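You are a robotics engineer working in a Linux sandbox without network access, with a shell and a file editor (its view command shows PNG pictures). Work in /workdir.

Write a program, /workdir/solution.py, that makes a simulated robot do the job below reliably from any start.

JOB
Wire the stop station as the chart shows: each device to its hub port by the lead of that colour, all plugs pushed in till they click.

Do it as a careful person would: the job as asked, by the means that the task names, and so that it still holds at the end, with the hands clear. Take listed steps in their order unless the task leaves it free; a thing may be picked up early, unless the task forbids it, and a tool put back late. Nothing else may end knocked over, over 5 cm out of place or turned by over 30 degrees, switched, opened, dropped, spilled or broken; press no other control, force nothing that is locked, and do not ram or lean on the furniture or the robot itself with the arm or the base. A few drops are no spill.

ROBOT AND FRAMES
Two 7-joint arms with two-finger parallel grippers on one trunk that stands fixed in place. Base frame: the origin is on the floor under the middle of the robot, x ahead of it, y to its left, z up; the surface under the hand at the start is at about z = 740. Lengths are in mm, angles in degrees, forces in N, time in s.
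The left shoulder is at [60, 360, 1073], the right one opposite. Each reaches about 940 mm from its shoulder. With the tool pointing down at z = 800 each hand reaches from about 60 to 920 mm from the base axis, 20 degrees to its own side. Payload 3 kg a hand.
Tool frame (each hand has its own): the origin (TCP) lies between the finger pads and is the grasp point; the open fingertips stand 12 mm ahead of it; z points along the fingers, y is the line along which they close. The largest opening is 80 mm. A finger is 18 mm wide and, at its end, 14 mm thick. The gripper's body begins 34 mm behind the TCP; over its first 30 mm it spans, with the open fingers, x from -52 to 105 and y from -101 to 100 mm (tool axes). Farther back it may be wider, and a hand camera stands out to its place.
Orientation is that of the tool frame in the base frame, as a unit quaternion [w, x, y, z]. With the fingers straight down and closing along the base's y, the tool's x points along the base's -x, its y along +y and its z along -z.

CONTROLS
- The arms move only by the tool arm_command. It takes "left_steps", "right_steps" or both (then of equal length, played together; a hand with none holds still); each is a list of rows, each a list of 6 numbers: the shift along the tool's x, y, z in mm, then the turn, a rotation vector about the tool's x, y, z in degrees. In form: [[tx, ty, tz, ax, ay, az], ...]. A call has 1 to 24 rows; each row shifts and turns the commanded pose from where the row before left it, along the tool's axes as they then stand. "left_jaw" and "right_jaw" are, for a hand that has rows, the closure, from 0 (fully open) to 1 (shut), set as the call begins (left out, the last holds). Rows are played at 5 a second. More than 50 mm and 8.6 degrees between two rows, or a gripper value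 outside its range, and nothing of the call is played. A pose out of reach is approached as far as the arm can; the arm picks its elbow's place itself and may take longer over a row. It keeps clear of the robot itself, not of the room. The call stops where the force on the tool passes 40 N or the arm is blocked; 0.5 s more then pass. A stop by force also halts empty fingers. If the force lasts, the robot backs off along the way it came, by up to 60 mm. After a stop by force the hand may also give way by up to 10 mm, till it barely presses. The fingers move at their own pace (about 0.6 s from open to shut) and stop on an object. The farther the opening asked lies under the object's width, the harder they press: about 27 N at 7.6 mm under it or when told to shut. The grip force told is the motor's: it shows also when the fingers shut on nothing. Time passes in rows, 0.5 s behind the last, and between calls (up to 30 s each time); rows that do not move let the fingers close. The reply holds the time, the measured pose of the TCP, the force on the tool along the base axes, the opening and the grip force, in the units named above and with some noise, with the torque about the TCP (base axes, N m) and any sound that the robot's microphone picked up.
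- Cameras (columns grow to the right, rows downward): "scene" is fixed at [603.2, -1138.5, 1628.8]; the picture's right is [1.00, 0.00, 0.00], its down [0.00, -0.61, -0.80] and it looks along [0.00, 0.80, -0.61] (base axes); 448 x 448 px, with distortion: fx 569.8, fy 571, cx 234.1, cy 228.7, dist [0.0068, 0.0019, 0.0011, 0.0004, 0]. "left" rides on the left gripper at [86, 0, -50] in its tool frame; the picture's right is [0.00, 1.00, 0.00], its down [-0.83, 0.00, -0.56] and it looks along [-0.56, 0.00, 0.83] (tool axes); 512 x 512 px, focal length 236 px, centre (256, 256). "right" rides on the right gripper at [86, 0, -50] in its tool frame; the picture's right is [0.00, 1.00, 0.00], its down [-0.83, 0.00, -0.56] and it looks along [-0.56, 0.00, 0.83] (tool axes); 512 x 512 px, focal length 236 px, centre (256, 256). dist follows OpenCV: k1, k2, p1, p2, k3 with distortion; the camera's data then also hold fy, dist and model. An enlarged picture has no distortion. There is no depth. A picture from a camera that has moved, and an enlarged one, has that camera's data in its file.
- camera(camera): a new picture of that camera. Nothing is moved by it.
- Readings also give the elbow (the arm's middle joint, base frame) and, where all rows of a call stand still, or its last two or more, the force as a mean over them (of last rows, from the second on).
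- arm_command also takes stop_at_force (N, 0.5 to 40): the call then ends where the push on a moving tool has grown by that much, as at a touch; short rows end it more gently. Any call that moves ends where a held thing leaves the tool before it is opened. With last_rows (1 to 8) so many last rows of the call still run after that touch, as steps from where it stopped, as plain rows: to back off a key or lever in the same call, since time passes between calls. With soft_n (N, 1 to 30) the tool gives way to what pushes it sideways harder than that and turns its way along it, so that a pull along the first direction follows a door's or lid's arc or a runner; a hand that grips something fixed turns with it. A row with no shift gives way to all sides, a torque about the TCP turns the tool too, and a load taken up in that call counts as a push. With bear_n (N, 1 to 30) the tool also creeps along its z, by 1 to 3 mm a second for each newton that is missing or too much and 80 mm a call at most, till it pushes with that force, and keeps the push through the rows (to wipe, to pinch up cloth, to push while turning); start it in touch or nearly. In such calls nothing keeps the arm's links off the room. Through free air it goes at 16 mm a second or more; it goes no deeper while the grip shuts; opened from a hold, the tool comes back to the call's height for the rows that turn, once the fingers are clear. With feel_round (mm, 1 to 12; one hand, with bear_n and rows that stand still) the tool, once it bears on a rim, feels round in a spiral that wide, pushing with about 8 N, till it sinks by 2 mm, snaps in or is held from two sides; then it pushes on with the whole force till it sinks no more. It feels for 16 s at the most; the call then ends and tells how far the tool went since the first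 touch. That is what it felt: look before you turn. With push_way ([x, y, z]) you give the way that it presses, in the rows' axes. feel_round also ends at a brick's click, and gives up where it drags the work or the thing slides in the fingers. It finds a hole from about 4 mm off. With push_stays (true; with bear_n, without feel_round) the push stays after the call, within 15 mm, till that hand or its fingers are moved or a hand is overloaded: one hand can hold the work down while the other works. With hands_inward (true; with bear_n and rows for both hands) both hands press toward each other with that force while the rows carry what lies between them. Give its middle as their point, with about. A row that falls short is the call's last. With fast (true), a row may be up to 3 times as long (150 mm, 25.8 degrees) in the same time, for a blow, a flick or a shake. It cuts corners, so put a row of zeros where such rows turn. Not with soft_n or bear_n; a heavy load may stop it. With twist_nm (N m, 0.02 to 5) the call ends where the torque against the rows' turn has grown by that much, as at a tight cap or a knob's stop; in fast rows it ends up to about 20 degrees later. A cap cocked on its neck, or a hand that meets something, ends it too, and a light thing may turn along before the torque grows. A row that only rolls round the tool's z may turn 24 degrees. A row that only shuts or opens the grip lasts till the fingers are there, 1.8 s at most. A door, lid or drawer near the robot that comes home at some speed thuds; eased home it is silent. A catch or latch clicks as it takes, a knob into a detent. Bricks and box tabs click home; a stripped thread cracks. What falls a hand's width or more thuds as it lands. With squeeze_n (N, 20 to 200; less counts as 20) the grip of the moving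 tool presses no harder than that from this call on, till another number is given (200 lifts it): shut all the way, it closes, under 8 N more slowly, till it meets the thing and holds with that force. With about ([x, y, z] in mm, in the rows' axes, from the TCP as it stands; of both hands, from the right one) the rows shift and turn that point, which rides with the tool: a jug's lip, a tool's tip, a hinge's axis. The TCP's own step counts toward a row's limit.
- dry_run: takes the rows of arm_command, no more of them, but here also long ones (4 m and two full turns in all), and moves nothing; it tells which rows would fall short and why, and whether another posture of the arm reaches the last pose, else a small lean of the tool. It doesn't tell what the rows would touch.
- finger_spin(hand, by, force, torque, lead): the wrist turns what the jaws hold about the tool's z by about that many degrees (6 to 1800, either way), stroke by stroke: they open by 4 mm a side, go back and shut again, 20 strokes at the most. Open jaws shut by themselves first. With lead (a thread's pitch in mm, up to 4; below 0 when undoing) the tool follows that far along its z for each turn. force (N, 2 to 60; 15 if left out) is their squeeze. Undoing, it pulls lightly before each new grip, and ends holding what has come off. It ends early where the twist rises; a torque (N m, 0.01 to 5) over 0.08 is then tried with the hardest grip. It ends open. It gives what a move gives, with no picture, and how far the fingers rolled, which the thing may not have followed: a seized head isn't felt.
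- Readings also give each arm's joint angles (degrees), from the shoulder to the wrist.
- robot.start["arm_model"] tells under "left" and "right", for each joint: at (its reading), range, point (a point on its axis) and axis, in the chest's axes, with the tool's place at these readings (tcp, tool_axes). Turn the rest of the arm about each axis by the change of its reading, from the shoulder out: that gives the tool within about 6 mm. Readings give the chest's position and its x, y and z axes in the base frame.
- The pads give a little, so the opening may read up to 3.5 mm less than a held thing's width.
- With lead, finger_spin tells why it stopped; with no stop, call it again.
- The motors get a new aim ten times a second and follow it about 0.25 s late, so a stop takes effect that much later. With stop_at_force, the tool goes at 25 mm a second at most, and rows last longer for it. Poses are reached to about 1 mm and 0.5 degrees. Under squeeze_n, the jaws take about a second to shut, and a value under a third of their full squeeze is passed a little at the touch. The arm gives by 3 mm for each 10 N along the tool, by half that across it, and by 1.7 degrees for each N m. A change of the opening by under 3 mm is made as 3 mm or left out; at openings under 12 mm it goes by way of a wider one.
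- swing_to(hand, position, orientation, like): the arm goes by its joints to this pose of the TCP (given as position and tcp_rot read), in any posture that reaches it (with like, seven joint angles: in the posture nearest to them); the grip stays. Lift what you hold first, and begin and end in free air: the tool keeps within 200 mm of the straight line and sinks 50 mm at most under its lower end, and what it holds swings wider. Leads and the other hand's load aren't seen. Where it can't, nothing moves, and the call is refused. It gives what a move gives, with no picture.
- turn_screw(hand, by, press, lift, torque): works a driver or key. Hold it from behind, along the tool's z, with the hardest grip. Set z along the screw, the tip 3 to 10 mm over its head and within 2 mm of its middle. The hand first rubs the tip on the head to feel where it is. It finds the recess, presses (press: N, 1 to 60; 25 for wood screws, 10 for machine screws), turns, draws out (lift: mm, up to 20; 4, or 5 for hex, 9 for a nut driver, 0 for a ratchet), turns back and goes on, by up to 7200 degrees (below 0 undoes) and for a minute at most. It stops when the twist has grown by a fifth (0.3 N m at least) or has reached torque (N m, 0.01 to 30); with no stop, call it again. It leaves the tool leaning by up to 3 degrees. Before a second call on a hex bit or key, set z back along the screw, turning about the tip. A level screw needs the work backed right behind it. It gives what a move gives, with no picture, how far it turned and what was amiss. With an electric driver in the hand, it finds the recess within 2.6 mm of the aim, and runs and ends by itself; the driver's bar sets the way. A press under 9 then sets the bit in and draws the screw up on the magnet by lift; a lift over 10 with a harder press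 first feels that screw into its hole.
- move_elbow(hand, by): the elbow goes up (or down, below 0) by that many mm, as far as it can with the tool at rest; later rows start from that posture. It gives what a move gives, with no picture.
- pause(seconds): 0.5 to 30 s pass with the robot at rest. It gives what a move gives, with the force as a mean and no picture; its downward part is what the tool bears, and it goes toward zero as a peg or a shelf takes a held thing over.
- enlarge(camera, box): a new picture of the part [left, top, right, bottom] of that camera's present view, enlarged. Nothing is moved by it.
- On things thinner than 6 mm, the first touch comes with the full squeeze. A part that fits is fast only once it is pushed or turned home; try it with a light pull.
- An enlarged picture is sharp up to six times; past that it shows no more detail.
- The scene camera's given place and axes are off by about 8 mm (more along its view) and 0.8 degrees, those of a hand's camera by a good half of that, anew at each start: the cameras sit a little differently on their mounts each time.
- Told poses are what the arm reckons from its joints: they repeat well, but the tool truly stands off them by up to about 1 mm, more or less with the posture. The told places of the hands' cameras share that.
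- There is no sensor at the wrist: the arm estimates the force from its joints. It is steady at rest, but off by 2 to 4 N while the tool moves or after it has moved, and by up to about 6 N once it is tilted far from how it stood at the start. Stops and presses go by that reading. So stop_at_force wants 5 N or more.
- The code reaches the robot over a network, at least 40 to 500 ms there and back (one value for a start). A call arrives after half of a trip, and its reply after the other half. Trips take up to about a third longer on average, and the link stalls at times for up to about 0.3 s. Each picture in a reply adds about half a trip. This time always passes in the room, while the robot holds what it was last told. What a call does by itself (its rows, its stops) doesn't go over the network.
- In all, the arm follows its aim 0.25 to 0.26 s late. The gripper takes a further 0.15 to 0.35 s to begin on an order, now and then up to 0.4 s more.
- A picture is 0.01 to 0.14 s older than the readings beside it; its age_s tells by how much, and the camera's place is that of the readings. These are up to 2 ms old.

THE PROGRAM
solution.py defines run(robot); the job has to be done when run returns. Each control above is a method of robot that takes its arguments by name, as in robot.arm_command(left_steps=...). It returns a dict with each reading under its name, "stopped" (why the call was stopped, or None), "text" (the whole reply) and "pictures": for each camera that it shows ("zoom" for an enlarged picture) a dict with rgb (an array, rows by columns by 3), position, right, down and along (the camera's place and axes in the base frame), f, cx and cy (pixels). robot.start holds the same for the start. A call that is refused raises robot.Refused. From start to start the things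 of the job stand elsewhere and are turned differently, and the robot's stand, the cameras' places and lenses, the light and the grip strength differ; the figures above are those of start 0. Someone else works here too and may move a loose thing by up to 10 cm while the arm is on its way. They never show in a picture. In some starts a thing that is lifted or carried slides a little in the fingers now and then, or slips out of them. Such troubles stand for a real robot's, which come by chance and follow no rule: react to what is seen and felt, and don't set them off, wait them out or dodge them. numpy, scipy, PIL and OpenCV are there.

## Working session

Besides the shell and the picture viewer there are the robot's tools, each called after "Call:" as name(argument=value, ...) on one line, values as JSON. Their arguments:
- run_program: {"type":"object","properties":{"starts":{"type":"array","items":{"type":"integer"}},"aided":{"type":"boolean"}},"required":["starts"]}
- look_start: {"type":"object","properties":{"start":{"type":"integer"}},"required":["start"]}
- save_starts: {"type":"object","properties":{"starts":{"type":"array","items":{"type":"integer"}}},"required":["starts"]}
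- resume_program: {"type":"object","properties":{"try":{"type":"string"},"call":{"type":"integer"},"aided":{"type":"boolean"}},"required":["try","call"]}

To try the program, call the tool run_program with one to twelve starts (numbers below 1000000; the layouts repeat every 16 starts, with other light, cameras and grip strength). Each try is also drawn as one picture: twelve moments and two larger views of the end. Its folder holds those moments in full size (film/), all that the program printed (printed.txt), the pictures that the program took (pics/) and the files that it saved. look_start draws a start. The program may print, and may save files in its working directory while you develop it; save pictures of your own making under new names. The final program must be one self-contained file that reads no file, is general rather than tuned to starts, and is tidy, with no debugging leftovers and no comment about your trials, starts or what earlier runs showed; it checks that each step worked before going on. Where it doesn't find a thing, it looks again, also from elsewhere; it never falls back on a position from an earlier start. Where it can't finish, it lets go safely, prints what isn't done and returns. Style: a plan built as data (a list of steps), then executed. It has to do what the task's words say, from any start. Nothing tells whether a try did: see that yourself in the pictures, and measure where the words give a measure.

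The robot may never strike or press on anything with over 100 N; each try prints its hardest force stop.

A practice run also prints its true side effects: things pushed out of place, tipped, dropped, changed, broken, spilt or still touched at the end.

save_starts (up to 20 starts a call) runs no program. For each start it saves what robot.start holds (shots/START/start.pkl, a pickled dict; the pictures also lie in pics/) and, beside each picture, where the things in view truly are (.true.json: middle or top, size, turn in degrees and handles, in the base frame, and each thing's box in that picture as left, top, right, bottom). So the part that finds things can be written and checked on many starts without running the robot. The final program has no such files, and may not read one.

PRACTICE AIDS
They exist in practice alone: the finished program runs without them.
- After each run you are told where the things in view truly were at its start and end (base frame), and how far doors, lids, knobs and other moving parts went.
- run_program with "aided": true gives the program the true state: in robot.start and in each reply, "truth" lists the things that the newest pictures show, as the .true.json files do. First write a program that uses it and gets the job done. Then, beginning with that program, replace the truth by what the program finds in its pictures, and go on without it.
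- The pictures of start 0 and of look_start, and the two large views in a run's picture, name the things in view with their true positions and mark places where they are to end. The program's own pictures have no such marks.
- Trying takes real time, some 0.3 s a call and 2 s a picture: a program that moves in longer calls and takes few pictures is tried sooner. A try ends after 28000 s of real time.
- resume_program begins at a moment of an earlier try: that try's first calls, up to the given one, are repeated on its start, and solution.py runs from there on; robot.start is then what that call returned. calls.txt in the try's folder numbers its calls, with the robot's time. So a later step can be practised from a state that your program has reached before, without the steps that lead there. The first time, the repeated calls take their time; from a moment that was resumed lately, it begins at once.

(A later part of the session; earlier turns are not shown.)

```bash
cd /workdir && cat src/p4*.py src/p5*.py
```

```text
# ---------------------------------------------------------------- poses and room

@dataclass
class Pose:
    place: np.ndarray
    axes: np.ndarray

    def moved(self, *shift):
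        return Pose(self.place + np.array(shift, float), self.axes)

    def at_height(self, z):
        return Pose(at_height(self.place[:2], z), self.axes)

    def lean(self):
        """The shortest turn, as a vector in degrees, that brings fingers from straight down to these."""
        x, y, z = self.axes[:, 2]
        return np.array([y, -x, 0]) * np.degrees(np.arccos(np.clip(-z, -1, 1))) / max(np.hypot(x, y), 1e-9)

    def yaw(self):
        return bearing(Rotation.from_rotvec(-self.lean(), degrees=True).apply(-self.axes[:, 0]))

    def of(self, points):
        return self.place + points @ self.axes.T


def hand_pose(place, yaw=0.0, pitch=0.0, roll=0.0):
    """Fingers down and camera behind, then turned, rolled and leant back."""
    turn = Rotation.from_euler("ZXY", [yaw, roll, -pitch], degrees=True).as_matrix()
    return Pose(np.array(place, float), turn * [-1, 1, -1])


def hold_of(place, tilt=0.0, yaw=0.0):
    """A plug's pose in the tool's frame, from where it sits ahead, left and up, and how its nose is raised."""
    level = hand_pose(place, 0, PITCH).axes.T
    return Pose(level @ place, level @ Rotation.from_euler("ZY", [yaw, -tilt], degrees=True).as_matrix())


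USUAL_HOLD = hold_of(PLUG_IN_HAND)


def plug_pose(xy, z, yaw=0.0, roll=0.0, hold=USUAL_HOLD):
    """The pose of a hand whose plug lies level and has its middle there."""
    axes = Rotation.from_euler("ZX", [yaw, roll], degrees=True).as_matrix() @ hold.axes.T
    return Pose(at_height(xy, z) - axes @ hold.place, axes)


def catch_pose(hand, place, nose=DOWN, back=0.0):
    """The pose of a hand that takes a plug which hangs there, slanted with it as far as there is room."""
    yaw = SIDE[hand] * CATCH_YAW
    outward, aside = turned(nose[:2], -yaw)
    slants = np.clip(np.degrees([np.arctan2(-outward, -nose[2]), np.arcsin(aside)]), *CATCH_SLANTS)
    axes = Rotation.from_euler("ZYZ", [yaw, 90 + slants[0], slants[1]], degrees=True).as_matrix() @ USUAL_HOLD.axes.T
    return Pose(place - axes @ USUAL_HOLD.place + at_height(back * heading(yaw), 0), axes)


class PlugFit:
    """Matches a plug's edges to a picture. A fit is its shift, its tilt and its yaw from an expected pose."""

    def __init__(self, view, frame):
        self.view, self.frame, self.image = view, frame, cv2.GaussianBlur(np.sqrt(view.rgb), (0, 0), 1.3)

    def in_space(self, fits):
        noses = Rotation.from_euler("ZY", fits[..., [4, 3]] * [1, -1], degrees=True).apply([1, 0, 0])
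        return self.frame.of(fits[..., :3]), noses @ self.frame.axes.T

    def steps(self, fits, edges, image, width):
        """For each fit, by how much an image differs from just inside to just outside these edges."""
        along, radius, angle, lean = edge_points(edges).T[..., None]
        middles, noses = (part[:, None] for part in self.in_space(np.atleast_2d(fits)))
        aside = np.cross(noses, self.view.place - middles)
        aside /= np.linalg.norm(aside, axis=-1, keepdims=True)
        outward = np.cos(angle) * np.cross(aside, noses) + np.sin(angle) * aside
        edge, across = middles + along * noses + radius * outward, width * (outward + lean * noses)
        return self.view.sample(edge - across, image)[0] - self.view.sample(edge + across, image)[0]

    def match(self, fits, edges, width):
        contrast = np.linalg.norm(self.steps(fits, edges, self.image, width), axis=-1)
        return (contrast / (contrast + 0.5)).mean(1)

    def search(self, score, spans, widths):
        """The best fit within these spans: of many tries, ever fewer are refined, with ever narrower edges."""
        sight = (self.frame.place - self.view.place) @ self.frame.axes
        aside = np.cross(sight, [1, 0, 0])
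        ways = np.array([sight, aside, np.cross(aside, sight)])
        ways /= np.linalg.norm(ways, axis=1, keepdims=True)
        strides = np.diag([4.5, 0.8, 1.4, 4.5, 3.5]) @ block_diag(ways, np.eye(2))
        fits, chance = (2 * qmc.Sobol(5, scramble=False).random_base2(15) - 1) * spans, np.random.default_rng(0)
        scores = np.concatenate([score(part, widths[0]) for part in np.split(fits, 16)])
        for width, kept in zip(widths, (150, 40, 10, 3)):
            fits = fits[np.argsort(-scores)[:kept]]
            for _ in range(3):
                shifts = chance.normal(0, width, (kept, 1600 // kept, 5)) @ strides
                tries = np.concatenate([fits[:, None], fits[:, None] + shifts], axis=1)
                rated = score(tries.reshape(-1, 5), width).reshape(kept, -1)
                fits, scores = tries[np.arange(kept), rated.argmax(1)], rated.max(1)
        return fits[scores.argmax()]


def oddness(fits, usual):
    """Grows slowly as fits lie farther from the expected pose than is usual."""
    return np.log1p((fits / usual) ** 2).sum(-1)


@cache
def edge_points(edges):
    points = []
    for first, last, radius, start, end, lean in edges:
        count = round(np.hypot(last - first, np.radians(end - start) * radius) / 1.5) + 1
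        points += [(along, radius, side * angle, lean) for side in (1, -1) for along, angle
                   in zip(np.linspace(first, last, count), np.radians(np.linspace(start, end, count)))]
    return np.array(points)


def find_hold(view, pose, droop):
    """How the plug sits in the hand, its nose lower by `droop` than it looks; None where it is not found."""
    fitter = PlugFit(view, Pose(pose.of(USUAL_HOLD.place), pose.axes @ USUAL_HOLD.axes))

    def score(fits, width):
        return (0.65 * fitter.match(fits, HELD_EDGES, width) + 0.35 * fitter.match(fits, RIM_EDGES, width)
                - 0.012 * oddness(fits, (3, 1, 2, 5, 2)))

    fit = fitter.search(score, (12, 1, 10, 50, 0), (0.5, 0.3, 0.2, 0.2))
    match = fitter.match(fit, HELD_EDGES, 0.2)[0]
    NOTE("", "HOLD", fit + [*PLUG_IN_HAND, 0, 0], 100 * match)
    return hold_of(PLUG_IN_HAND + fit[:3], fit[3] - droop, fit[4]) if match > HELD_MATCH else None


def find_hanging(view, colour, edge, near, nose):
    """The middle and the nose's way of the plug that hangs about there; None where it is not found."""
    rays = view.rays(np.moveaxis(np.indices(view.rgb.shape[:2])[::-1], 0, -1))
    on_table = rays @ [view.place[2] - TABLE, 0, edge + 3 - view.place[0]] > 0
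    ratio = cv2.GaussianBlur((view.rgb + 2) / (np.median(view.rgb[on_table], axis=0) + 2), (0, 0), 1.5)
    if colour == "white":
        share = (0.09 - np.abs(ratio[..., 0] / ratio[..., 2] - WHITE_WARMTH)) / 0.04 * (ratio.min(-1) > 0.5)
    else:
        share = colour_shares(ratio)[colour] / 0.25
    share = cv2.GaussianBlur(np.clip(share, 0, 1).astype(np.float32), (0, 0), 3)
    if colour == "white":
        share[~on_table] = np.nan       # the floor has the same hue, so that only edges tell before it
    fitter = PlugFit(view, Pose(near, Rotation.align_vectors([nose], [[1, 0, 0]])[0].as_matrix()))

    def score(fits, width):
        coloured = np.nan_to_num(fitter.steps(fits, BODY_EDGES, share, 3 * width), nan=0.45).mean(1)
        _, shown = view.sample(fitter.frame.of(np.atleast_2d(fits)[None, :, :3]))
        return (fitter.match(fits, HANGING_EDGES, width) + 0.4 * coloured - 0.2 * ~shown[0]
                - 0.02 * oddness(fits, (15, 25, 25, 12, 12)))

    fit = fitter.search(score, (45, 60, 60, 40, 40), (1.5, 0.8, 0.4, 0.25))
    NOTE("", "FIT", fitter.in_space(fit), 100 * score(fit, 0.25)[0], 100 * fitter.match(fit, HANGING_EDGES, 0.25)[0])
    return fitter.in_space(fit) if score(fit, 0.25)[0] > HANGING_MATCH else None


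@dataclass
class Station:
    sockets: np.ndarray
    edge: float                                     # x of the table's front edge
    wired: list = field(default_factory=list)

    @property
    def face(self):
        return self.sockets[:, 0].mean()

    @property
    def middle(self):
        return self.sockets[[0, -1], 1].mean()

    def hanging_place(self, height=CATCH_HEIGHT):
        return np.array([self.face - CATCH_BACK, 0, height])

    def beside(self, y, margin):
        return (y < self.sockets[0, 1] + margin) & (y > self.sockets[-1, 1] - margin)

    def hides(self, camera, cells):
        share = (self.face - camera[0]) / np.maximum(cells[..., 0] - camera[0], 1e-6)
        hit = camera + share[..., None] * (cells - camera)
        return (share < 1) & (hit[..., 2] > TABLE + 18) & self.beside(hit[..., 1], 70)

    def depth_under(self, points, wire):
        """How deep points lie under the bow of a lead that is plugged in; below 0 in front of it."""
        ends = self.sockets[[wire.device, wire.port], 1]
        half = np.ptp(ends) / 2
        aside = np.maximum(np.abs(points[..., 1] - ends.mean()) - 25, 0) / half
        bow = 70 + (np.sqrt(max((CORD_LENGTH / 2) ** 2 - half ** 2, 900)) - 25) * (1 - aside ** 1.5)
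        return np.where(aside < 1, points[..., 0] - self.face + bow, -1000)

    def room_for(self, pose):
        """How far a low hand stays from the rail, the plugs in it and the raised parts of their cords."""
        balls, radii = pose.of(HAND_BALLS[:, :3]), HAND_BALLS[:, 3]
        room = np.where(self.beside(balls[:, 1], 100), self.face - balls[:, 0] - radii, 1000).min()
        for wire, (back, sag, radius) in product(self.wired, STANDING_OUT):
            points = self.sockets[[wire.device, wire.port]] - [back, 0, sag]
            room = min(room, (np.linalg.norm(balls - points[:, None], axis=-1) - radii).min() - radius)
        return room


# ---------------------------------------------------------------- choosing a way

@dataclass
class Way:
    """How a hand takes a lead from the table: by a plug, by the cord behind it, or by any part that shows."""
    cost: float
    hand: str
    grip: Pose
    opening: float
    widths: tuple
    plug: Plug = None
    tail: float = 0.0           # the length of cord to that plug; below 0 where the plug lies behind the hand


def cheapest(ways):
    return min(filter(None, ways), key=lambda way: way.cost, default=None)


def shortfall(value, enough):
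    return np.maximum(0, enough - value)


class Planner:
    """Finds how a hand can get hold of one loose lead."""

    def __init__(self, arms, station, lead, own, clutter):
        self.arms, self.station, self.lead, self.own, self.others = arms, station, lead, own, point_tree(clutter)

    def finger_room(self, grip, opening):
        """How far fingers that straddle this lead stay from the rest of it and from other leads."""
        place, yaw = grip.place[:2], grip.yaw()
        feet = place + turned(np.array(list(product((-4, 4), np.linspace(-1, 1, 7) * (opening / 2 + 8)))), yaw)
        rooms = [self.others.query(feet)[0]]
        for points, band, radius in ((self.lead.points(), opening / 2 - 3, 4), (self.own, opening / 2 + 6, 0)):
            beside = points[np.abs((points - place) @ heading(yaw + 90)) > band]
            rooms.append(point_tree(beside).query(feet)[0] - radius)
        return np.min(rooms) - 6

    def rated(self, way):
        """The way with the cost of its hazards added, if the hand can get there at all."""
        station, hand, grip = self.station, way.hand, way.grip
        reach = min(self.arms.spare_reach(hand, pose) for pose in (grip, grip.moved(0, 0, 80)))
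        if reach < 3 or grip.place[0] < station.edge + 5:
            return None
        room, fingers = station.room_for(grip), self.finger_room(grip, way.opening)
        depth = max([0] + [station.depth_under(grip.place, wire) for wire in station.wired])
        way.cost += (0.3 * shortfall(fingers, 8) + 0.03 * shortfall(reach, 50) + 0.1 * shortfall(room, 20)
                     + 0.02 * depth + 0.005 * abs(self.arms.wrist_turn(hand, grip)[1]))
        return way if room > 5 and fingers > (0 if way.plug else -3.5) else None

    def by_plug(self, plug, hand):
        for twist in (0, 7, -7, 14, -14):
            grip = plug_pose(plug.place, TABLE + PLUG_RADIUS, plug.yaw + twist)
            cost = 0.1 * abs(twist) + 6 * shortfall(plug.score, 0.8)
            yield self.rated(Way(cost, hand, grip, PLUG_OPENING, ON_PLUG, plug))

    def by_cord(self, plug, hand):
        for index, side in product(range(6, len(plug.cord) - 2, 2), (1, -1)):
            tail, yaw = index * CORD_STEP, bearing(side * (plug.cord[index - 2] - plug.cord[index + 2]))
            if tail <= LONGEST_TAIL:
                grip = hand_pose(at_height(plug.cord[index], CORD_GRIP), yaw)
                yield self.rated(Way(3.2 + (tail / 110) ** 2, hand, grip, CORD_OPENING, ON_CORD, plug, side * tail))

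    def by_any_part(self):
        """Pinches of one strand, or of all that lie side by side, wherever the lead's colour shows."""
        for point, width in product(self.own[::12], (6, 30)):
            offsets = self.own - point
            distances = np.linalg.norm(offsets, axis=1)
            if (distances < 40).sum() < 100:    # too little for a cord
                continue
            near = offsets[distances < 10]
            yaw = bearing(np.linalg.svd(near - near.mean(0))[2][0])
            along, across = turned(offsets, -yaw).T
            span = across[(np.abs(along) < 10) & (np.abs(across) < width)]
            place = at_height(point + heading(yaw + 90) * (span.min() + span.max()) / 2, CORD_GRIP)
            for hand, turn in product(HANDS, (0, 180)):
                grip = hand_pose(place, yaw + turn)
                yield self.rated(Way(7.5, hand, grip, np.ptp(span) + 12, ON_ANYTHING, tail=UNKNOWN_TAIL))

    def ways(self):
        ways = [way for plug, hand in product(self.lead.plugs, HANDS)
                for way in (*self.by_plug(plug, hand), *self.by_cord(plug, hand)) if way]
        hemmed_in = all(way.cost > 6 for way in ways)
        return ways + [way for way in self.by_any_part() if way] if hemmed_in else ways

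    def share_under(self, wire):
        """How much of this lead lies under that wire's bow, once it is in."""
        return np.clip(self.station.depth_under(self.own, wire) / 30, 0, 1).sum() / max(len(self.own), 1)


# ---------------------------------------------------------------- the arms

class Arms:
    """Moves the hands to poses in the base frame and takes their pictures."""

    def __init__(self, robot):
        self.robot, self.state = robot, robot.start
        self.mounts = {hand: np.zeros(6) for hand in HANDS}
        self.shoulders = {hand: np.add(robot.start["chest position"], robot.start["arm_model"][hand]["point"][1])
                          for hand in HANDS}

    def pose(self, hand):
        w, x, y, z = self.state[hand + "_tcp_rot"]
        return Pose(np.array(self.state[hand + "_position"], float), Rotation.from_quat([x, y, z, w]).as_matrix())

    def width(self, hand):
        return self.state[hand + "_width"]

    def holds(self, hand, widths):
        return widths[0] < self.width(hand) < widths[1]

    def wrist_turn(self, hand, pose):
        """The way from the shoulder to a pose, and how far outward from it the hand is turned there."""
        way = bearing(pose.place - self.shoulders[hand])
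        return way, wrap(SIDE[hand] * (pose.yaw() - way) + 55) - 55

    def spare_reach(self, hand, pose):
        """How far the arm stays from the ends of its reach, and its wrist from the ends of its turn."""
        stretch = np.linalg.norm(pose.place - self.shoulders[hand] - WRIST * pose.axes[:, 2])
        _, outward = self.wrist_turn(hand, pose)
        return min(STRETCH[1] - stretch, stretch - STRETCH[0], 3 * (0.115 * stretch - 4 - outward), 3 * (225 + outward))

    def within_reach(self, hand, pose):
        """The pose, shifted level toward or away from the shoulder as far as the arm's reach asks for."""
        wrist = pose.place - self.shoulders[hand] - WRIST * pose.axes[:, 2]
        least, most = np.sqrt(np.maximum(np.add(STRETCH, [25, -25]) ** 2 - wrist[2] ** 2, 0))
        level = np.linalg.norm(wrist[:2])
        return pose.moved(*wrist[:2] * (np.clip(level, least, most) / level - 1), 0)

    def look(self, hand, box=None):
        reply = self.robot.camera(camera=hand) if box is None else self.robot.enlarge(camera=hand, box=box)
        return View(next(iter(reply["pictures"].values())), hand, self.mounts[hand])

    def call(self, control, **options):
        try:
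            self.state = getattr(self.robot, control)(**options)
        except self.robot.Refused as refusal:
            raise Trouble(f"a move was refused: {refusal}") from refusal
        return self.state

    def command(self, rows, openings=None, **options):
        options.update({hand + "_steps": np.asarray(steps, float).tolist() for hand, steps in rows.items()})
        options.update({hand + "_jaw": 1 - opening / WIDE_OPEN for hand, opening in (openings or {}).items()})
        return self.call("arm_command", **options)

    def put_elbows_out(self):
        """Brings arms whose posture has drifted back to the usual one; the hands end where they are."""
        for hand in HANDS:
            if np.abs(np.subtract(self.state[hand + "_joint angles"], ELBOW_OUT)[[2, 4]]).max() > 14:
                self.call("swing_to", hand=hand, position=self.state[hand + "_position"],
                          orientation=self.state[hand + "_tcp_rot"], like=ELBOW_OUT)

    def set_opening(self, hand, opening):
        self.command({hand: np.zeros((1, 6))}, {hand: opening})

    def rows_along(self, paths, pace):
        """Rows that ease the hands together through their lists of poses, the way round that the wrists can turn."""
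        def coordinates(hand, pose):
            way, outward = self.wrist_turn(hand, pose)
            return [*pose.place, *pose.lean()[:2], way + SIDE[hand] * outward]

        knots = np.array([[coordinates(hand, pose) for pose in [self.pose(hand)] + path]
                          for hand, path in paths.items()])
        shifts, turns = np.linalg.norm(np.split(np.diff(knots, axis=1), 2, axis=-1), axis=-1)
        lengths = np.maximum(shifts / pace, turns / 7.6)
        marks = np.concatenate([[0], np.cumsum(lengths.max(0) + 1e-6)])
        even = np.linspace(0, 1, int(np.ceil(1.3 * marks[-1])) + 1)
        done = marks[-1] * (even + np.sin(np.pi / 2 * even) ** 2) / 2
        rows = {}
        for hand, columns in zip(paths, knots.swapaxes(1, 2)):
            track = np.transpose([np.interp(done, marks, column) for column in columns])
            turn = (Rotation.from_rotvec(at_height(track[:, 3:5], 0), degrees=True)
                    * Rotation.from_euler("ZY", np.column_stack([track[:, 5], np.full(len(done), 180)]), degrees=True))
            rows[hand] = np.hstack([turn[:-1].inv().apply(np.diff(track[:, :3], axis=0)),
                                    (turn[:-1].inv() * turn[1:]).as_rotvec(degrees=True)])
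        return rows

    def move(self, goals, openings=None, pace=49.0, **options):
        """Takes each hand to a pose or through a list of poses, by at most `pace` mm a row."""
        paths = {hand: goal if isinstance(goal, list) else [goal] for hand, goal in goals.items()}
        rows = self.rows_along(paths, pace)
        for first in range(0, len(next(iter(rows.values()))), 24):
            stopped = self.command({h: rows[h][first:first + 24] for h in rows}, openings, **options)["stopped"]
            if stopped:
                raise Trouble(stopped)
        for hand, path in paths.items():
            if np.linalg.norm(self.pose(hand).place - path[-1].place) > 8:
                raise Trouble(f"the {hand} hand did not arrive")

    def rise(self, height):
        """Brings hands that are lower up to a height."""
        poses = {hand: self.pose(hand) for hand in HANDS}
        goals = {hand: self.within_reach(hand, pose.at_height(height)) for hand, pose in poses.items()
                 if pose.place[2] < height - 10}
        if goals:
            self.move(goals)

    def lower(self, hand, pose):
        """Brings the hand down to a pose, the last stretch gently."""
        self.move({hand: pose.moved(0, 0, 17)}, pace=20.0)
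        self.move({hand: pose}, pace=3.0, stop_at_force=15)

    def let_go(self, hand):
        """Opens the fingers a little and draws them back along their length."""
        self.set_opening(hand, max(PLUG_OPENING - 3, self.width(hand)))
        pose = self.pose(hand)
        self.move({hand: pose.moved(*(-70 * pose.axes[:, 2]))}, pace=30.0)
```

```bash
cd /workdir && cat src/p6*.py; cat src/dev.py
```

```text
# ---------------------------------------------------------------- the job

class Job:
    """The steps of the plan, and what they have found out so far."""

    def __init__(self, robot):
        self.arms = Arms(robot)
        self.station = self.label_texts = None
        self.wires = []
        self.wire = self.way = None         # the lead in work, and how it is taken from the table
        self.holding = {}                   # by hand: ON_PLUG, ON_CORD or ON_ANYTHING
        self.tried = []                     # where leads have been taken before
        self.failures = 0                   # since the last lead was plugged in

    def open_wires(self):
        return [wire for wire in self.wires if wire not in self.station.wired]

    def look_with_both(self, x, y, apart, z, yaw=0, pitch=0, roll=0):
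        self.arms.rise(TABLE + 150)
        self.arms.move({hand: hand_pose([x, y + side * apart, z], side * yaw, pitch, side * roll)
                        for hand, side in SIDE.items()}, dict.fromkeys(HANDS, WIDE_OPEN))
        return [self.arms.look(hand) for hand in HANDS]

    def overview(self, face, middle):
        back, aside, height = OVERVIEWS[self.failures % len(OVERVIEWS)]
        views = self.look_with_both(face - back, middle + aside, 220, TABLE + height)
        self.arms.put_elbows_out()
        return views

    def survey(self):
        """Finds the sockets, the table's edge and the cameras' true mounts."""
        views = self.overview(*STRAIGHT_AHEAD)
        labels = find_rail(views)
        face, middle = labels[:, 0].mean(), labels[[0, -1], 1].mean()
        for back, apart, height, *angles in SURVEY_POSES:
            views += self.look_with_both(face - back, middle, apart, TABLE + height, *angles)
        self.arms.mounts, labels = calibrate(views, labels, {hand: self.arms.pose(hand).of(PADS) for hand in HANDS})
        self.label_texts = [label_writing(views, *label) for label in zip(labels, LABEL_SIZES, 2 - IS_PORT)]
        edge = find_edge(self.overview(face, middle), face)
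        self.station = Station(labels - np.outer(LABEL_RISE, [0, 0, 1]), edge)
        NOTE(self.station.face, self.station.sockets[4], edge)

    def read_chart(self):
        """Reads the chart from enlarged pictures, till two readings agree."""
        face, readings = self.station.face, []
        for back, apart in ((140, 150), (190, 165), (110, 230)):
            for view in self.look_with_both(face - back, self.station.middle / 2, apart, TABLE + 340, 0, 48):
                try:
                    close = self.arms.look(view.hand, chart_box(view, find_bars(view, face)))
                    wires = read_rows(close, find_bars(close, face), self.label_texts)
                except Trouble as trouble:
                    NOTE(trouble)
                    continue
                if wires in readings:
                    self.wires = wires
                    NOTE(wires)
                    return
                readings.append(wires)
        raise Trouble("the chart cannot be read")

    def planners(self, maps, colours):
        """A planner for each of these leads, from the map that shows it best."""
        leads = {colour: max((m.lead(colour, colours) for m in maps), key=Lead.clearness) for colour in colours}
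        covered = {colour: covered_points(maps, colour) for colour in COLOURS}
        filled = {colour: np.concatenate([covered[colour], lead.points()]) for colour, lead in leads.items()}
        return {colour: Planner(self.arms, self.station, lead, covered[colour],
                                np.concatenate([filled.get(c, covered[c]) for c in COLOURS if c != colour]))
                for colour, lead in leads.items()}

    def scan(self):
        station = self.station
        maps = [TableMap(view, station, [station.edge - 90, view.place[1] - 480],
                         [station.face + 60, view.place[1] + 480], 1.5)
                for view in self.overview(station.face, station.middle)]
        return self.planners(maps, [wire.colour for wire in self.open_wires()])

    def close_look(self, hand, place):
        return TableMap(self.arms.look(hand), self.station, place - 140, place + 140, 1.0)

    def covering(self, planners, first):
        """How deep the leads will lie under bows when their turns come, in the best order that begins so."""
        wires = self.open_wires()
        shares = {(under.colour, over.colour): planners[under.colour].share_under(over)
                  for under, over in product(wires, self.wires)}
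        return min(sum(sum(shares[wire.colour, over.colour] for over in (*self.station.wired, *order[:index])) ** 2
                       for index, wire in enumerate(order)) for order in permutations(wires) if order[0] is first)

    def choose_lead(self):
        """Chooses a lead that lies free, and after which no other one has to be drawn from under many bows."""
        if self.holding:
            return
        self.wire, options = None, []
        planners, tried = self.scan(), point_tree(self.tried)
        for wire in self.open_wires():
            planner = planners[wire.colour]
            delay = 3 * min(planner.lead.buried, 4) + 10 * self.covering(planners, wire)
            options += [(way.cost + delay + 2 * len(tried.query_ball_point(way.grip.place[:2], 20)), wire, way)
                        for way in planner.ways()]
            NOTE("", wire.colour, "%.1f" % delay, cheapest(o[2] for o in options if o[1] is wire))
        if not options:
            raise Trouble("no lead lies where it can be taken")
        _, self.wire, self.way = min(options, key=lambda option: option[0])
        NOTE("", "WAY", self.wire.colour, self.way, planners)
        self.tried.append(self.way.grip.place[:2])

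    def waiting_pose(self, hand, *other_ys):
        """Where a hand is out of the way of the other one, which works at these places across the table."""
        y = max([SIDE[hand] * y + 420 for y in other_ys] + [240])
        return hand_pose([self.station.face - 260, SIDE[hand] * y, TABLE + 260])

    def plug_grip(self, close):
        """The grip on the chosen plug as a close look shows it."""
        colour, chosen = self.wire.colour, self.way.plug
        planner = self.planners([close], [colour])[colour]
        NOTE("", chosen, *planner.lead.plugs)
        way = cheapest(way for plug in planner.lead.plugs for way in planner.by_plug(plug, self.way.hand)
                       if np.linalg.norm(plug.place - chosen.place) < 20 and abs(wrap(plug.yaw - chosen.yaw)) < 25)
        return way and way.grip

    def cord_grip(self, close):
        """The grip on the chosen piece of cord as a close look shows it."""
        offsets = close.covered(self.wire.colour) - self.way.grip.place[:2]
        offsets = offsets[np.linalg.norm(offsets, axis=1) < self.way.opening / 2]
        return self.way.grip.moved(*offsets.mean(0), 0) if len(offsets) > 25 else None

    def take_lead(self):
        """Looks at the chosen part of the lead from close by, and takes it as it lies then."""
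        if self.holding:
            return
        arms, hand, grip = self.arms, self.way.hand, self.way.grip
        refine = self.cord_grip if self.way.tail else self.plug_grip
        hover = arms.within_reach(hand, grip.moved(*(-85 * grip.axes[:, 2] * [0.5, 0.5, 1])))
        arms.move({hand: [hover.moved(0, 0, 45), hover],
                   OTHER[hand]: 2 * [self.waiting_pose(OTHER[hand], hover.place[1], 0)]}, {hand: self.way.opening})
        grip = refine(self.close_look(hand, grip.place[:2]))
        if not grip:
            raise Trouble(f"the {self.wire.colour} lead does not lie as it did")
        arms.lower(hand, grip)
        self.close_on(hand, self.way.widths)

    def draw_out(self):
        """A lead that is held at an unknown place along it is laid down in the open, to be taken anew."""
        if ON_ANYTHING in self.holding.values():
            self.lay_down()
            raise Trouble(f"the {self.wire.colour} lead lay hemmed in and had to be drawn out")

    def close_on(self, hand, widths):
        self.arms.set_opening(hand, SHUT)
        if not self.arms.holds(hand, widths):
            raise Trouble(f"the {self.wire.colour} lead was missed")
        self.holding[hand] = widths

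    def check_held(self):
        if not all(self.arms.holds(*held) for held in self.holding.items()):
            raise Trouble(f"the {self.wire.colour} lead has slipped out")

    def hanging_pose(self, hand, height):
        """The pose of a hand from which the lower plug hangs at this height."""
        place = self.station.hanging_place(height)
        if self.holding[hand] != ON_PLUG:
            return hand_pose(place + CORD_HANG * [np.sign(self.way.tail), 1, 1] + DOWN * abs(self.way.tail))
        yaw = -SIDE[hand] * 50 * (self.failures % 3)
        return plug_pose(place[:2] + turned(PLUG_HANG[:2], yaw), height + PLUG_HANG[2], yaw)

    def hoist(self):
        """Lifts the lead straight up till it is off the table, and brings it between the hands."""
        if len(self.holding) > 1:
            return
        arms, (hand,) = self.arms, self.holding
        here, top = arms.pose(hand), self.hanging_pose(hand, CATCH_HEIGHT)
        if here.place[2] < top.place[2] - 130:
            start = here.moved(*(-30 * here.axes[:, 2]))
            clear = start.moved(-shortfall(self.station.face - start.place[0], 150), 0, 0)
            heights = np.linspace(start.place[2], top.place[2] - 50, 4)[1:]
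            try:
                arms.move({hand: [start] + [arms.within_reach(hand, clear.at_height(z)) for z in heights]},
                          pace=22.0, stop_at_force=15)
            except Trouble:
                if arms.holds(hand, self.holding.pop(hand)):    # it has snagged: back down, to let go with slack
                    arms.move({hand: start}, pace=22.0)
                raise
            self.check_held()
        arms.move({hand: top}, pace=16.0)
        self.check_held()

    def plug_at_rest(self, hand, place, nose, looks):
        """The hanging plug's middle and its nose's way, once so many looks at uneven times agree."""
        sightings = []
        for seconds in 6 * (0.5, 0.9, 1.3):
            found = find_hanging(self.arms.look(hand, HANGING_BOX), self.wire.colour, self.station.edge, place, nose)
            sightings = (sightings + [found])[-looks:] if found else []
            if len(sightings) == looks and np.ptp(sightings, axis=0)[0].max() < 3:
                return np.mean(sightings, axis=0)
            self.arms.call("pause", seconds=seconds)
            self.check_held()
        raise Trouble(f"the hanging {self.wire.colour} plug is not seen at rest")

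    def catch_plug(self):
        """Takes the hanging plug with the free hand, which stops on its way to look at it."""
        if len(self.holding) > 1:
            return
        arms, (holder,) = self.arms, self.holding
        hand, place, nose = OTHER[holder], self.station.hanging_place(), DOWN
        arms.move({hand: catch_pose(hand, place, back=130)}, {hand: WIDE_OPEN})
        arms.call("pause", seconds=7)
        for back, looks in CATCH_LOOKS:
            arms.move({hand: catch_pose(hand, place, nose, back)}, pace=15.0)
            place, nose = self.plug_at_rest(hand, place, nose, looks)
        arms.move({hand: catch_pose(hand, place, nose)}, pace=12.0)
        self.close_on(hand, ON_PLUG)

    def put_cord_down(self):
        """A hand that has the lead by its cord lowers its end beside the other hand and lets go."""
        for hand in [hand for hand, widths in self.holding.items() if widths == ON_CORD]:
            arms, tail = self.arms, abs(self.way.tail)
            aside = SIDE[hand] * min(165, 0.72 * (CORD_LENGTH - tail))
            low = hand_pose(at_height(arms.pose(OTHER[hand]).place[:2] + [0, aside], TABLE + max(105, tail - 20)))
            arms.move({hand: [low.at_height((low.place[2] + arms.pose(hand).place[2]) / 2), low]}, pace=25.0)
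            self.check_held()
            del self.holding[hand]
            arms.command({hand: np.zeros((6, 6))}, {hand: WIDE_OPEN})
            arms.move({hand: [low.moved(0, 0, 150), self.waiting_pose(hand, 0)]}, pace=25.0)

    def door_pose(self, hand, back=0.0, up=0.0, hold=USUAL_HOLD):
        """The hand with its plug's nose just before its socket, rolled toward its shoulder if that is far."""
        x, y, z = self.station.sockets[self.wire.socket(hand)]
        for roll in range(0, 29, 2):
            seated = plug_pose([x - NUT_FRONT, y], z, 0, -SIDE[hand] * roll, hold)
            if self.arms.spare_reach(hand, seated) > 18:
                break
        return seated.moved(NUT_FRONT - PLUG_HALF - 6 - back, 0, up)

    def standby_pose(self, hand):
        """Where a hand keeps its plug while the other one works at its socket."""
        span = np.ptp(self.station.sockets[[self.wire.device, self.wire.port], 1])
        return self.door_pose(hand, 25, 45).moved(0, SIDE[hand] * max(0, HANDS_APART + 15 - span), 0)

    def carry_to_rail(self):
        """Brings the hands before the sockets. The upper one starts, to draw the cord clear of the other's camera."""
        arms, first = self.arms, self.wire.hand_at(self.wire.device)
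        goals = {first: self.door_pose(first, 15, 45), OTHER[first]: self.standby_pose(OTHER[first])}
        heights = {hand: 0.45 * arms.pose(hand).place[2] + 0.55 * (TABLE + 170) for hand in HANDS}
        sides = {hand: plug_pose((self.station.face - 130, side * 140), heights[hand]) for hand, side in SIDE.items()}
        upper = max(HANDS, key=heights.get)
        arms.move({upper: sides[upper]}, pace=25.0)
        arms.move({hand: [sides[hand], goals[hand]] for hand in HANDS}, pace=25.0, stop_at_force=20)
        self.measured_hold(OTHER[first])

    def measured_hold(self, hand, droop=0.0):
        """How the plug sits in the hand. One that could not be pushed in so is given up, to be taken anew."""
        self.check_held()
        socket, hold = self.wire.socket(hand), find_hold(self.arms.look(hand, PLUG_BOX), self.arms.pose(hand), droop)
        housing_top = self.station.sockets[socket, 2] + HOUSING_RISE[socket]
        if not hold or self.door_pose(hand, hold=hold).of(BROW)[2] < housing_top - 1:
            del self.holding[hand]
            raise Trouble(f"a {self.wire.colour} plug sits badly in the fingers")
        return hold

    def plug_in(self, socket):
        """Sets the plug straight before its socket, feels it in and pushes till it clicks."""
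        arms, hand, hold, droop = self.arms, self.wire.hand_at(socket), USUAL_HOLD, 0.0
        for push, spiral in PUSHES:
            arms.move({hand: self.door_pose(hand, 15, 8, hold)}, pace=20.0)
            hold = self.measured_hold(hand, droop)
            door = self.door_pose(hand, hold=hold)
            arms.move({hand: [door.moved(-8, 0, 0), door]}, pace=8.0)
            self.check_held()
            reply = arms.command({hand: np.zeros((4, 6))}, bear_n=push, feel_round=spiral,
                                 push_way=door.axes[0].tolist())
            NOTE(arms.pose(hand).place - door.place)
            if "snap" in reply.get("heard", ""):
                self.wire.seats[hand] = arms.pose(hand)
                del self.holding[hand]
                arms.let_go(hand)
                return
            ahead, _, up = arms.pose(hand).place - door.place
            if ahead > 9:       # it has jammed askew, by about a degree for each mm that the hand has risen
                droop += up
            arms.move({hand: arms.pose(hand).moved(-25, 0, 0)}, pace=8.0)
        raise Trouble(f"the {self.wire.colour} plug does not click in")

    def plug_into_device(self):
        self.plug_in(self.wire.device)
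        hand = self.wire.hand_at(self.wire.device)
        self.arms.move({hand: self.waiting_pose(hand, self.station.sockets[self.wire.port, 1])})

    def plug_into_hub(self):
        self.arms.move({self.wire.hand_at(self.wire.port): self.door_pose(self.wire.hand_at(self.wire.port), 15, 40)})
        self.plug_in(self.wire.port)
        self.station.wired.append(self.wire)
        self.wire, self.way, self.failures = None, None, 0

    def inspect(self):
        """Looks that all plugs which were pushed in still stand in their sockets."""
        station = self.station
        unseen = list(product(station.wired, HANDS))
        for back, apart, height, *angles in INSPECTIONS:
            views = self.look_with_both(station.face - back, station.middle, apart, TABLE + height, *angles)
            unseen = [(wire, hand) for wire, hand in unseen
                      if not any(shows_plug(view, station.sockets[wire.socket(hand)], wire.colour) for view in views)]
            if not unseen:
                return
        self.wire = unseen[0][0]
        self.wire.seats = {hand: seat for hand, seat in self.wire.seats.items() if (self.wire, hand) not in unseen}
        station.wired.remove(self.wire)
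        raise Trouble(f"a {self.wire.colour} plug has come out")

    def keep_one_hold(self):
        """Frees and clears away the hands but for one, which has the lead or is to pull its plug out."""
        arms = self.arms
        held = [hold for hold in self.holding.items() if arms.holds(*hold)]
        held.sort(key=lambda hold: arms.pose(hold[0]).place[2])
        seated = list(self.wire.seats if self.wire else [])
        self.holding = {} if seated else dict(held[-1:])
        for hand in set(HANDS) - set(self.holding):
            pose = arms.pose(hand)
            with suppress(Trouble):
                if pose.place[0] > self.station.face - 80 and pose.place[2] < TABLE + 120:
                    arms.move({hand: pose.moved(-25, 0, 0)}, pace=8.0)
                if arms.holds(hand, ON_ANYTHING) or pose.place[2] < TABLE + 190:
                    arms.let_go(hand)
        for hand in {*seated, *self.holding}:
            ys = [0, arms.pose(hand).place[1], self.station.sockets[self.wire.socket(hand), 1]]
            arms.move({OTHER[hand]: [arms.pose(OTHER[hand]).moved(0, 20 * SIDE[OTHER[hand]], 50),
                                     self.waiting_pose(OTHER[hand], *ys)]})

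    def pull_out(self):
        """Pulls out a plug whose lead has come loose at its other end, so that it can be hung up again."""
        arms = self.arms
        if self.wire and self.wire.seats:
            (hand, seat), = self.wire.seats.items()
            arms.move({hand: seat.moved(*(-70 * seat.axes[:, 2]))}, {hand: PLUG_OPENING - 3})
            arms.lower(hand, seat.moved(-3, 0, 0))
            self.close_on(hand, ON_PLUG)
            self.wire.seats = {}
            arms.move({hand: seat.moved(-35, 0, 0)}, pace=4.0)

    def lay_down(self):
        """Lays a held lead down along the table, on the hand's side of the plugged ones."""
        for hand in list(self.holding):
            self.hoist()
            top, touching = (self.hanging_pose(hand, height).moved(0, SIDE[hand] * LAYING_SIDE, 0)
                             for height in (CATCH_HEIGHT, TABLE + 20))
            aside = SIDE[hand] * (LAYING_SIDE + 0.65 * (touching.place[2] - TABLE))
            end = Pose(self.station.hanging_place(TABLE + 40) + [30, aside, 0], touching.axes)
            self.holding.clear()
            self.arms.move({hand: [top, touching, end.at_height(0.5 * (touching.place[2] + TABLE)), end]}, pace=16.0)
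            self.arms.let_go(hand)

    def start_afresh(self):
        """After every fourth failure the lead is laid down, to be taken anew."""
        if self.failures % 4 == 0:
            self.lay_down()

    def clear_hands(self):
        if not self.holding:
            self.arms.rise(TABLE + 200)

    def all_wired(self):
        return not self.open_wires()


# ---------------------------------------------------------------- the plan

@dataclass
class Stage:
    """Steps that are gone through till a goal is reached, or till they have failed so often in a row."""
    goal: str
    steps: list
    reached: callable
    patience: int


PLAN = [
    Stage("finding the sockets", [Job.survey], lambda job: job.station, 3),
    Stage("reading the chart", [Job.read_chart], lambda job: job.wires, 2),
    Stage("plugging in the leads", [Job.choose_lead, Job.take_lead, Job.draw_out, Job.hoist, Job.catch_plug,
                                    Job.put_cord_down, Job.hoist, Job.catch_plug, Job.carry_to_rail,
                                    Job.plug_into_device, Job.plug_into_hub, Job.inspect], Job.all_wired, 15),
]
RECOVERY = [Job.keep_one_hold, Job.pull_out, Job.start_afresh, Job.clear_hands]
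GIVING_UP = [Job.lay_down, Job.clear_hands]
MOST_ROUNDS = 60
BAD_PICTURE = (ValueError, IndexError, cv2.error)       # what the fitting raises where a picture shows nothing of use


def attempt(job, steps):
    """Goes through the steps till one fails, and tells whether all of them worked."""
    try:
        for step in steps:
            NOTE(step.__name__)
            step(job)
    except (Trouble, *BAD_PICTURE) as trouble:
        NOTE("TROUBLE", step.__name__, trouble, job.arms.look("left") and job.arms.look("right") and "")
        print(f"Trouble: {trouble}.")
        return False
    return True


def run(robot):
    job = Job(robot)
    for stage in PLAN:
        job.failures = 0
        for _ in range(MOST_ROUNDS):
            if stage.reached(job) or job.failures >= stage.patience:
                break
            if not attempt(job, stage.steps):
                job.failures += 1
                for step in RECOVERY:
                    attempt(job, [step])
        if not stage.reached(job):
            for step in GIVING_UP:
                attempt(job, [step])
            print(f"Not done: {stage.goal}.", *(f"The {wire.colour} lead is not in." for wire in job.open_wires()))
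            return
    print("All leads are plugged in as the chart shows.")


# ---- development wrapper (not part of the final program)
import pickle as _pk, time as _time, traceback as _tb
_LOG = []
_OUT = open("trace.txt", "w")
np.set_printoptions(precision=1, suppress=True, linewidth=200)


def _say(*a):
    print(*a, file=_OUT, flush=True)


def _fmt(x):
    if isinstance(x, Plug):
        return "plug(%.0f,%.0f,%.0f deg,%.2f)" % (*x.place, x.yaw, x.score)
    if isinstance(x, Way):
        return "%s %s %.1f tail %d at %s %.0f %s" % ("cord" if x.tail else "take", x.hand, x.cost, x.tail, x.grip.place[:2].round(), x.grip.yaw(), _fmt(x.plug) if x.plug else "BLIND open %.0f" % x.opening)
    if isinstance(x, dict) and x and isinstance(next(iter(x.values())), Planner):
        return "\n" + "\n".join("      %s %s buried %d" % (c, [_fmt(p) + str(len(p.cord)) for p in pl.lead.plugs], pl.lead.buried) for c, pl in x.items())
    return str(x)


def NOTE(*a):
    _say("  #", *[_fmt(x) for x in a])
    if a and isinstance(a[0], str) and a[0]:
        _Spy.step = a[0]


_find_hanging = find_hanging


def find_hanging(view, colour, edge, near, nose):
    found = _find_hanging(view, colour, edge, near, nose)
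    ps = [t for t in _LOG[-1]["truth"] or [] if t["name"].startswith(colour + " plug")]
    if ps:
        t = min(ps, key=lambda t: np.linalg.norm(t["centre"] - near))
        _LOG[-1]["hang"] = dict(colour=colour, near=near, nose=nose, spread=60, true=t, fit=found)
        NOTE("", "HANG", view.hand, colour, np.array(t["centre"]) - near, t["tilt"], "err", found and found[0] - t["centre"], found and round(np.degrees(np.arccos(-found[1][2])) - t["tilt"]))
    return found


class _Spy:
    step = ""

    def __init__(s, r):
        s._r, s.start, s.Refused, s.n, s.state = r, r.start, r.Refused, 0, r.start
        s.truth = None

    def __getattr__(s, name):
        def call(**k):
            s.n += 1
            rep = getattr(s._r, name)(**k)
            if name in ("camera", "enlarge"):
                _LOG.append(dict(tag="%d %s" % (s.n, s.step), n=s.n, hand=k["camera"], pic=next(iter(rep["pictures"].values())), truth=rep.get("truth"),
                                 state={a: b for a, b in s.state.items() if a not in ("pictures", "arm_model")}, box=k.get("box")))
                _say(s.n, name, k["camera"])
            elif "left_position" in rep:
                s.state = rep
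                for h in HANDS:
                    if h + "_steps" in k or k.get("hand") == h:
                        held = ""
                        if rep.get("truth") and 5 < rep[h + "_width"] < 20:
                            w, x, y, z = rep[h + "_tcp_rot"]; R = (Rotation.from_quat([x, y, z, w]).as_matrix() * [-1, 1, -1]) @ Rotation.from_euler("y", PITCH, degrees=True).as_matrix()
                            for t in rep["truth"]:
                                d = np.array(t["centre"]) - rep[h + "_position"]
                                if "plug" in t["name"] and np.linalg.norm(d) < 25:
                                    held += " held %s tilt %s" % (d @ R, t.get("tilt"))
                        _say(s.n, "t", rep["t"], h[0], rep[h + "_position"], "F", rep[h + "_wrist_force"], "w", rep[h + "_width"], held, (rep["stopped"] or "")[:150], rep.get("heard", ""))
                if "out of reach" in rep["text"] or "would" in rep["text"]:
                    _say("SHORT", [l for l in rep["text"].split("\n") if "reach" in l or "would" in l], rep["left_joint angles"], rep["right_joint angles"])
            return rep
        return call


_run = run


def run(robot):
    spy = _Spy(robot)
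    try:
        _run(spy)
    except Exception:
        _say(_tb.format_exc())
        raise
    finally:
        _pk.dump(_LOG, open("log.pkl", "wb"))
```

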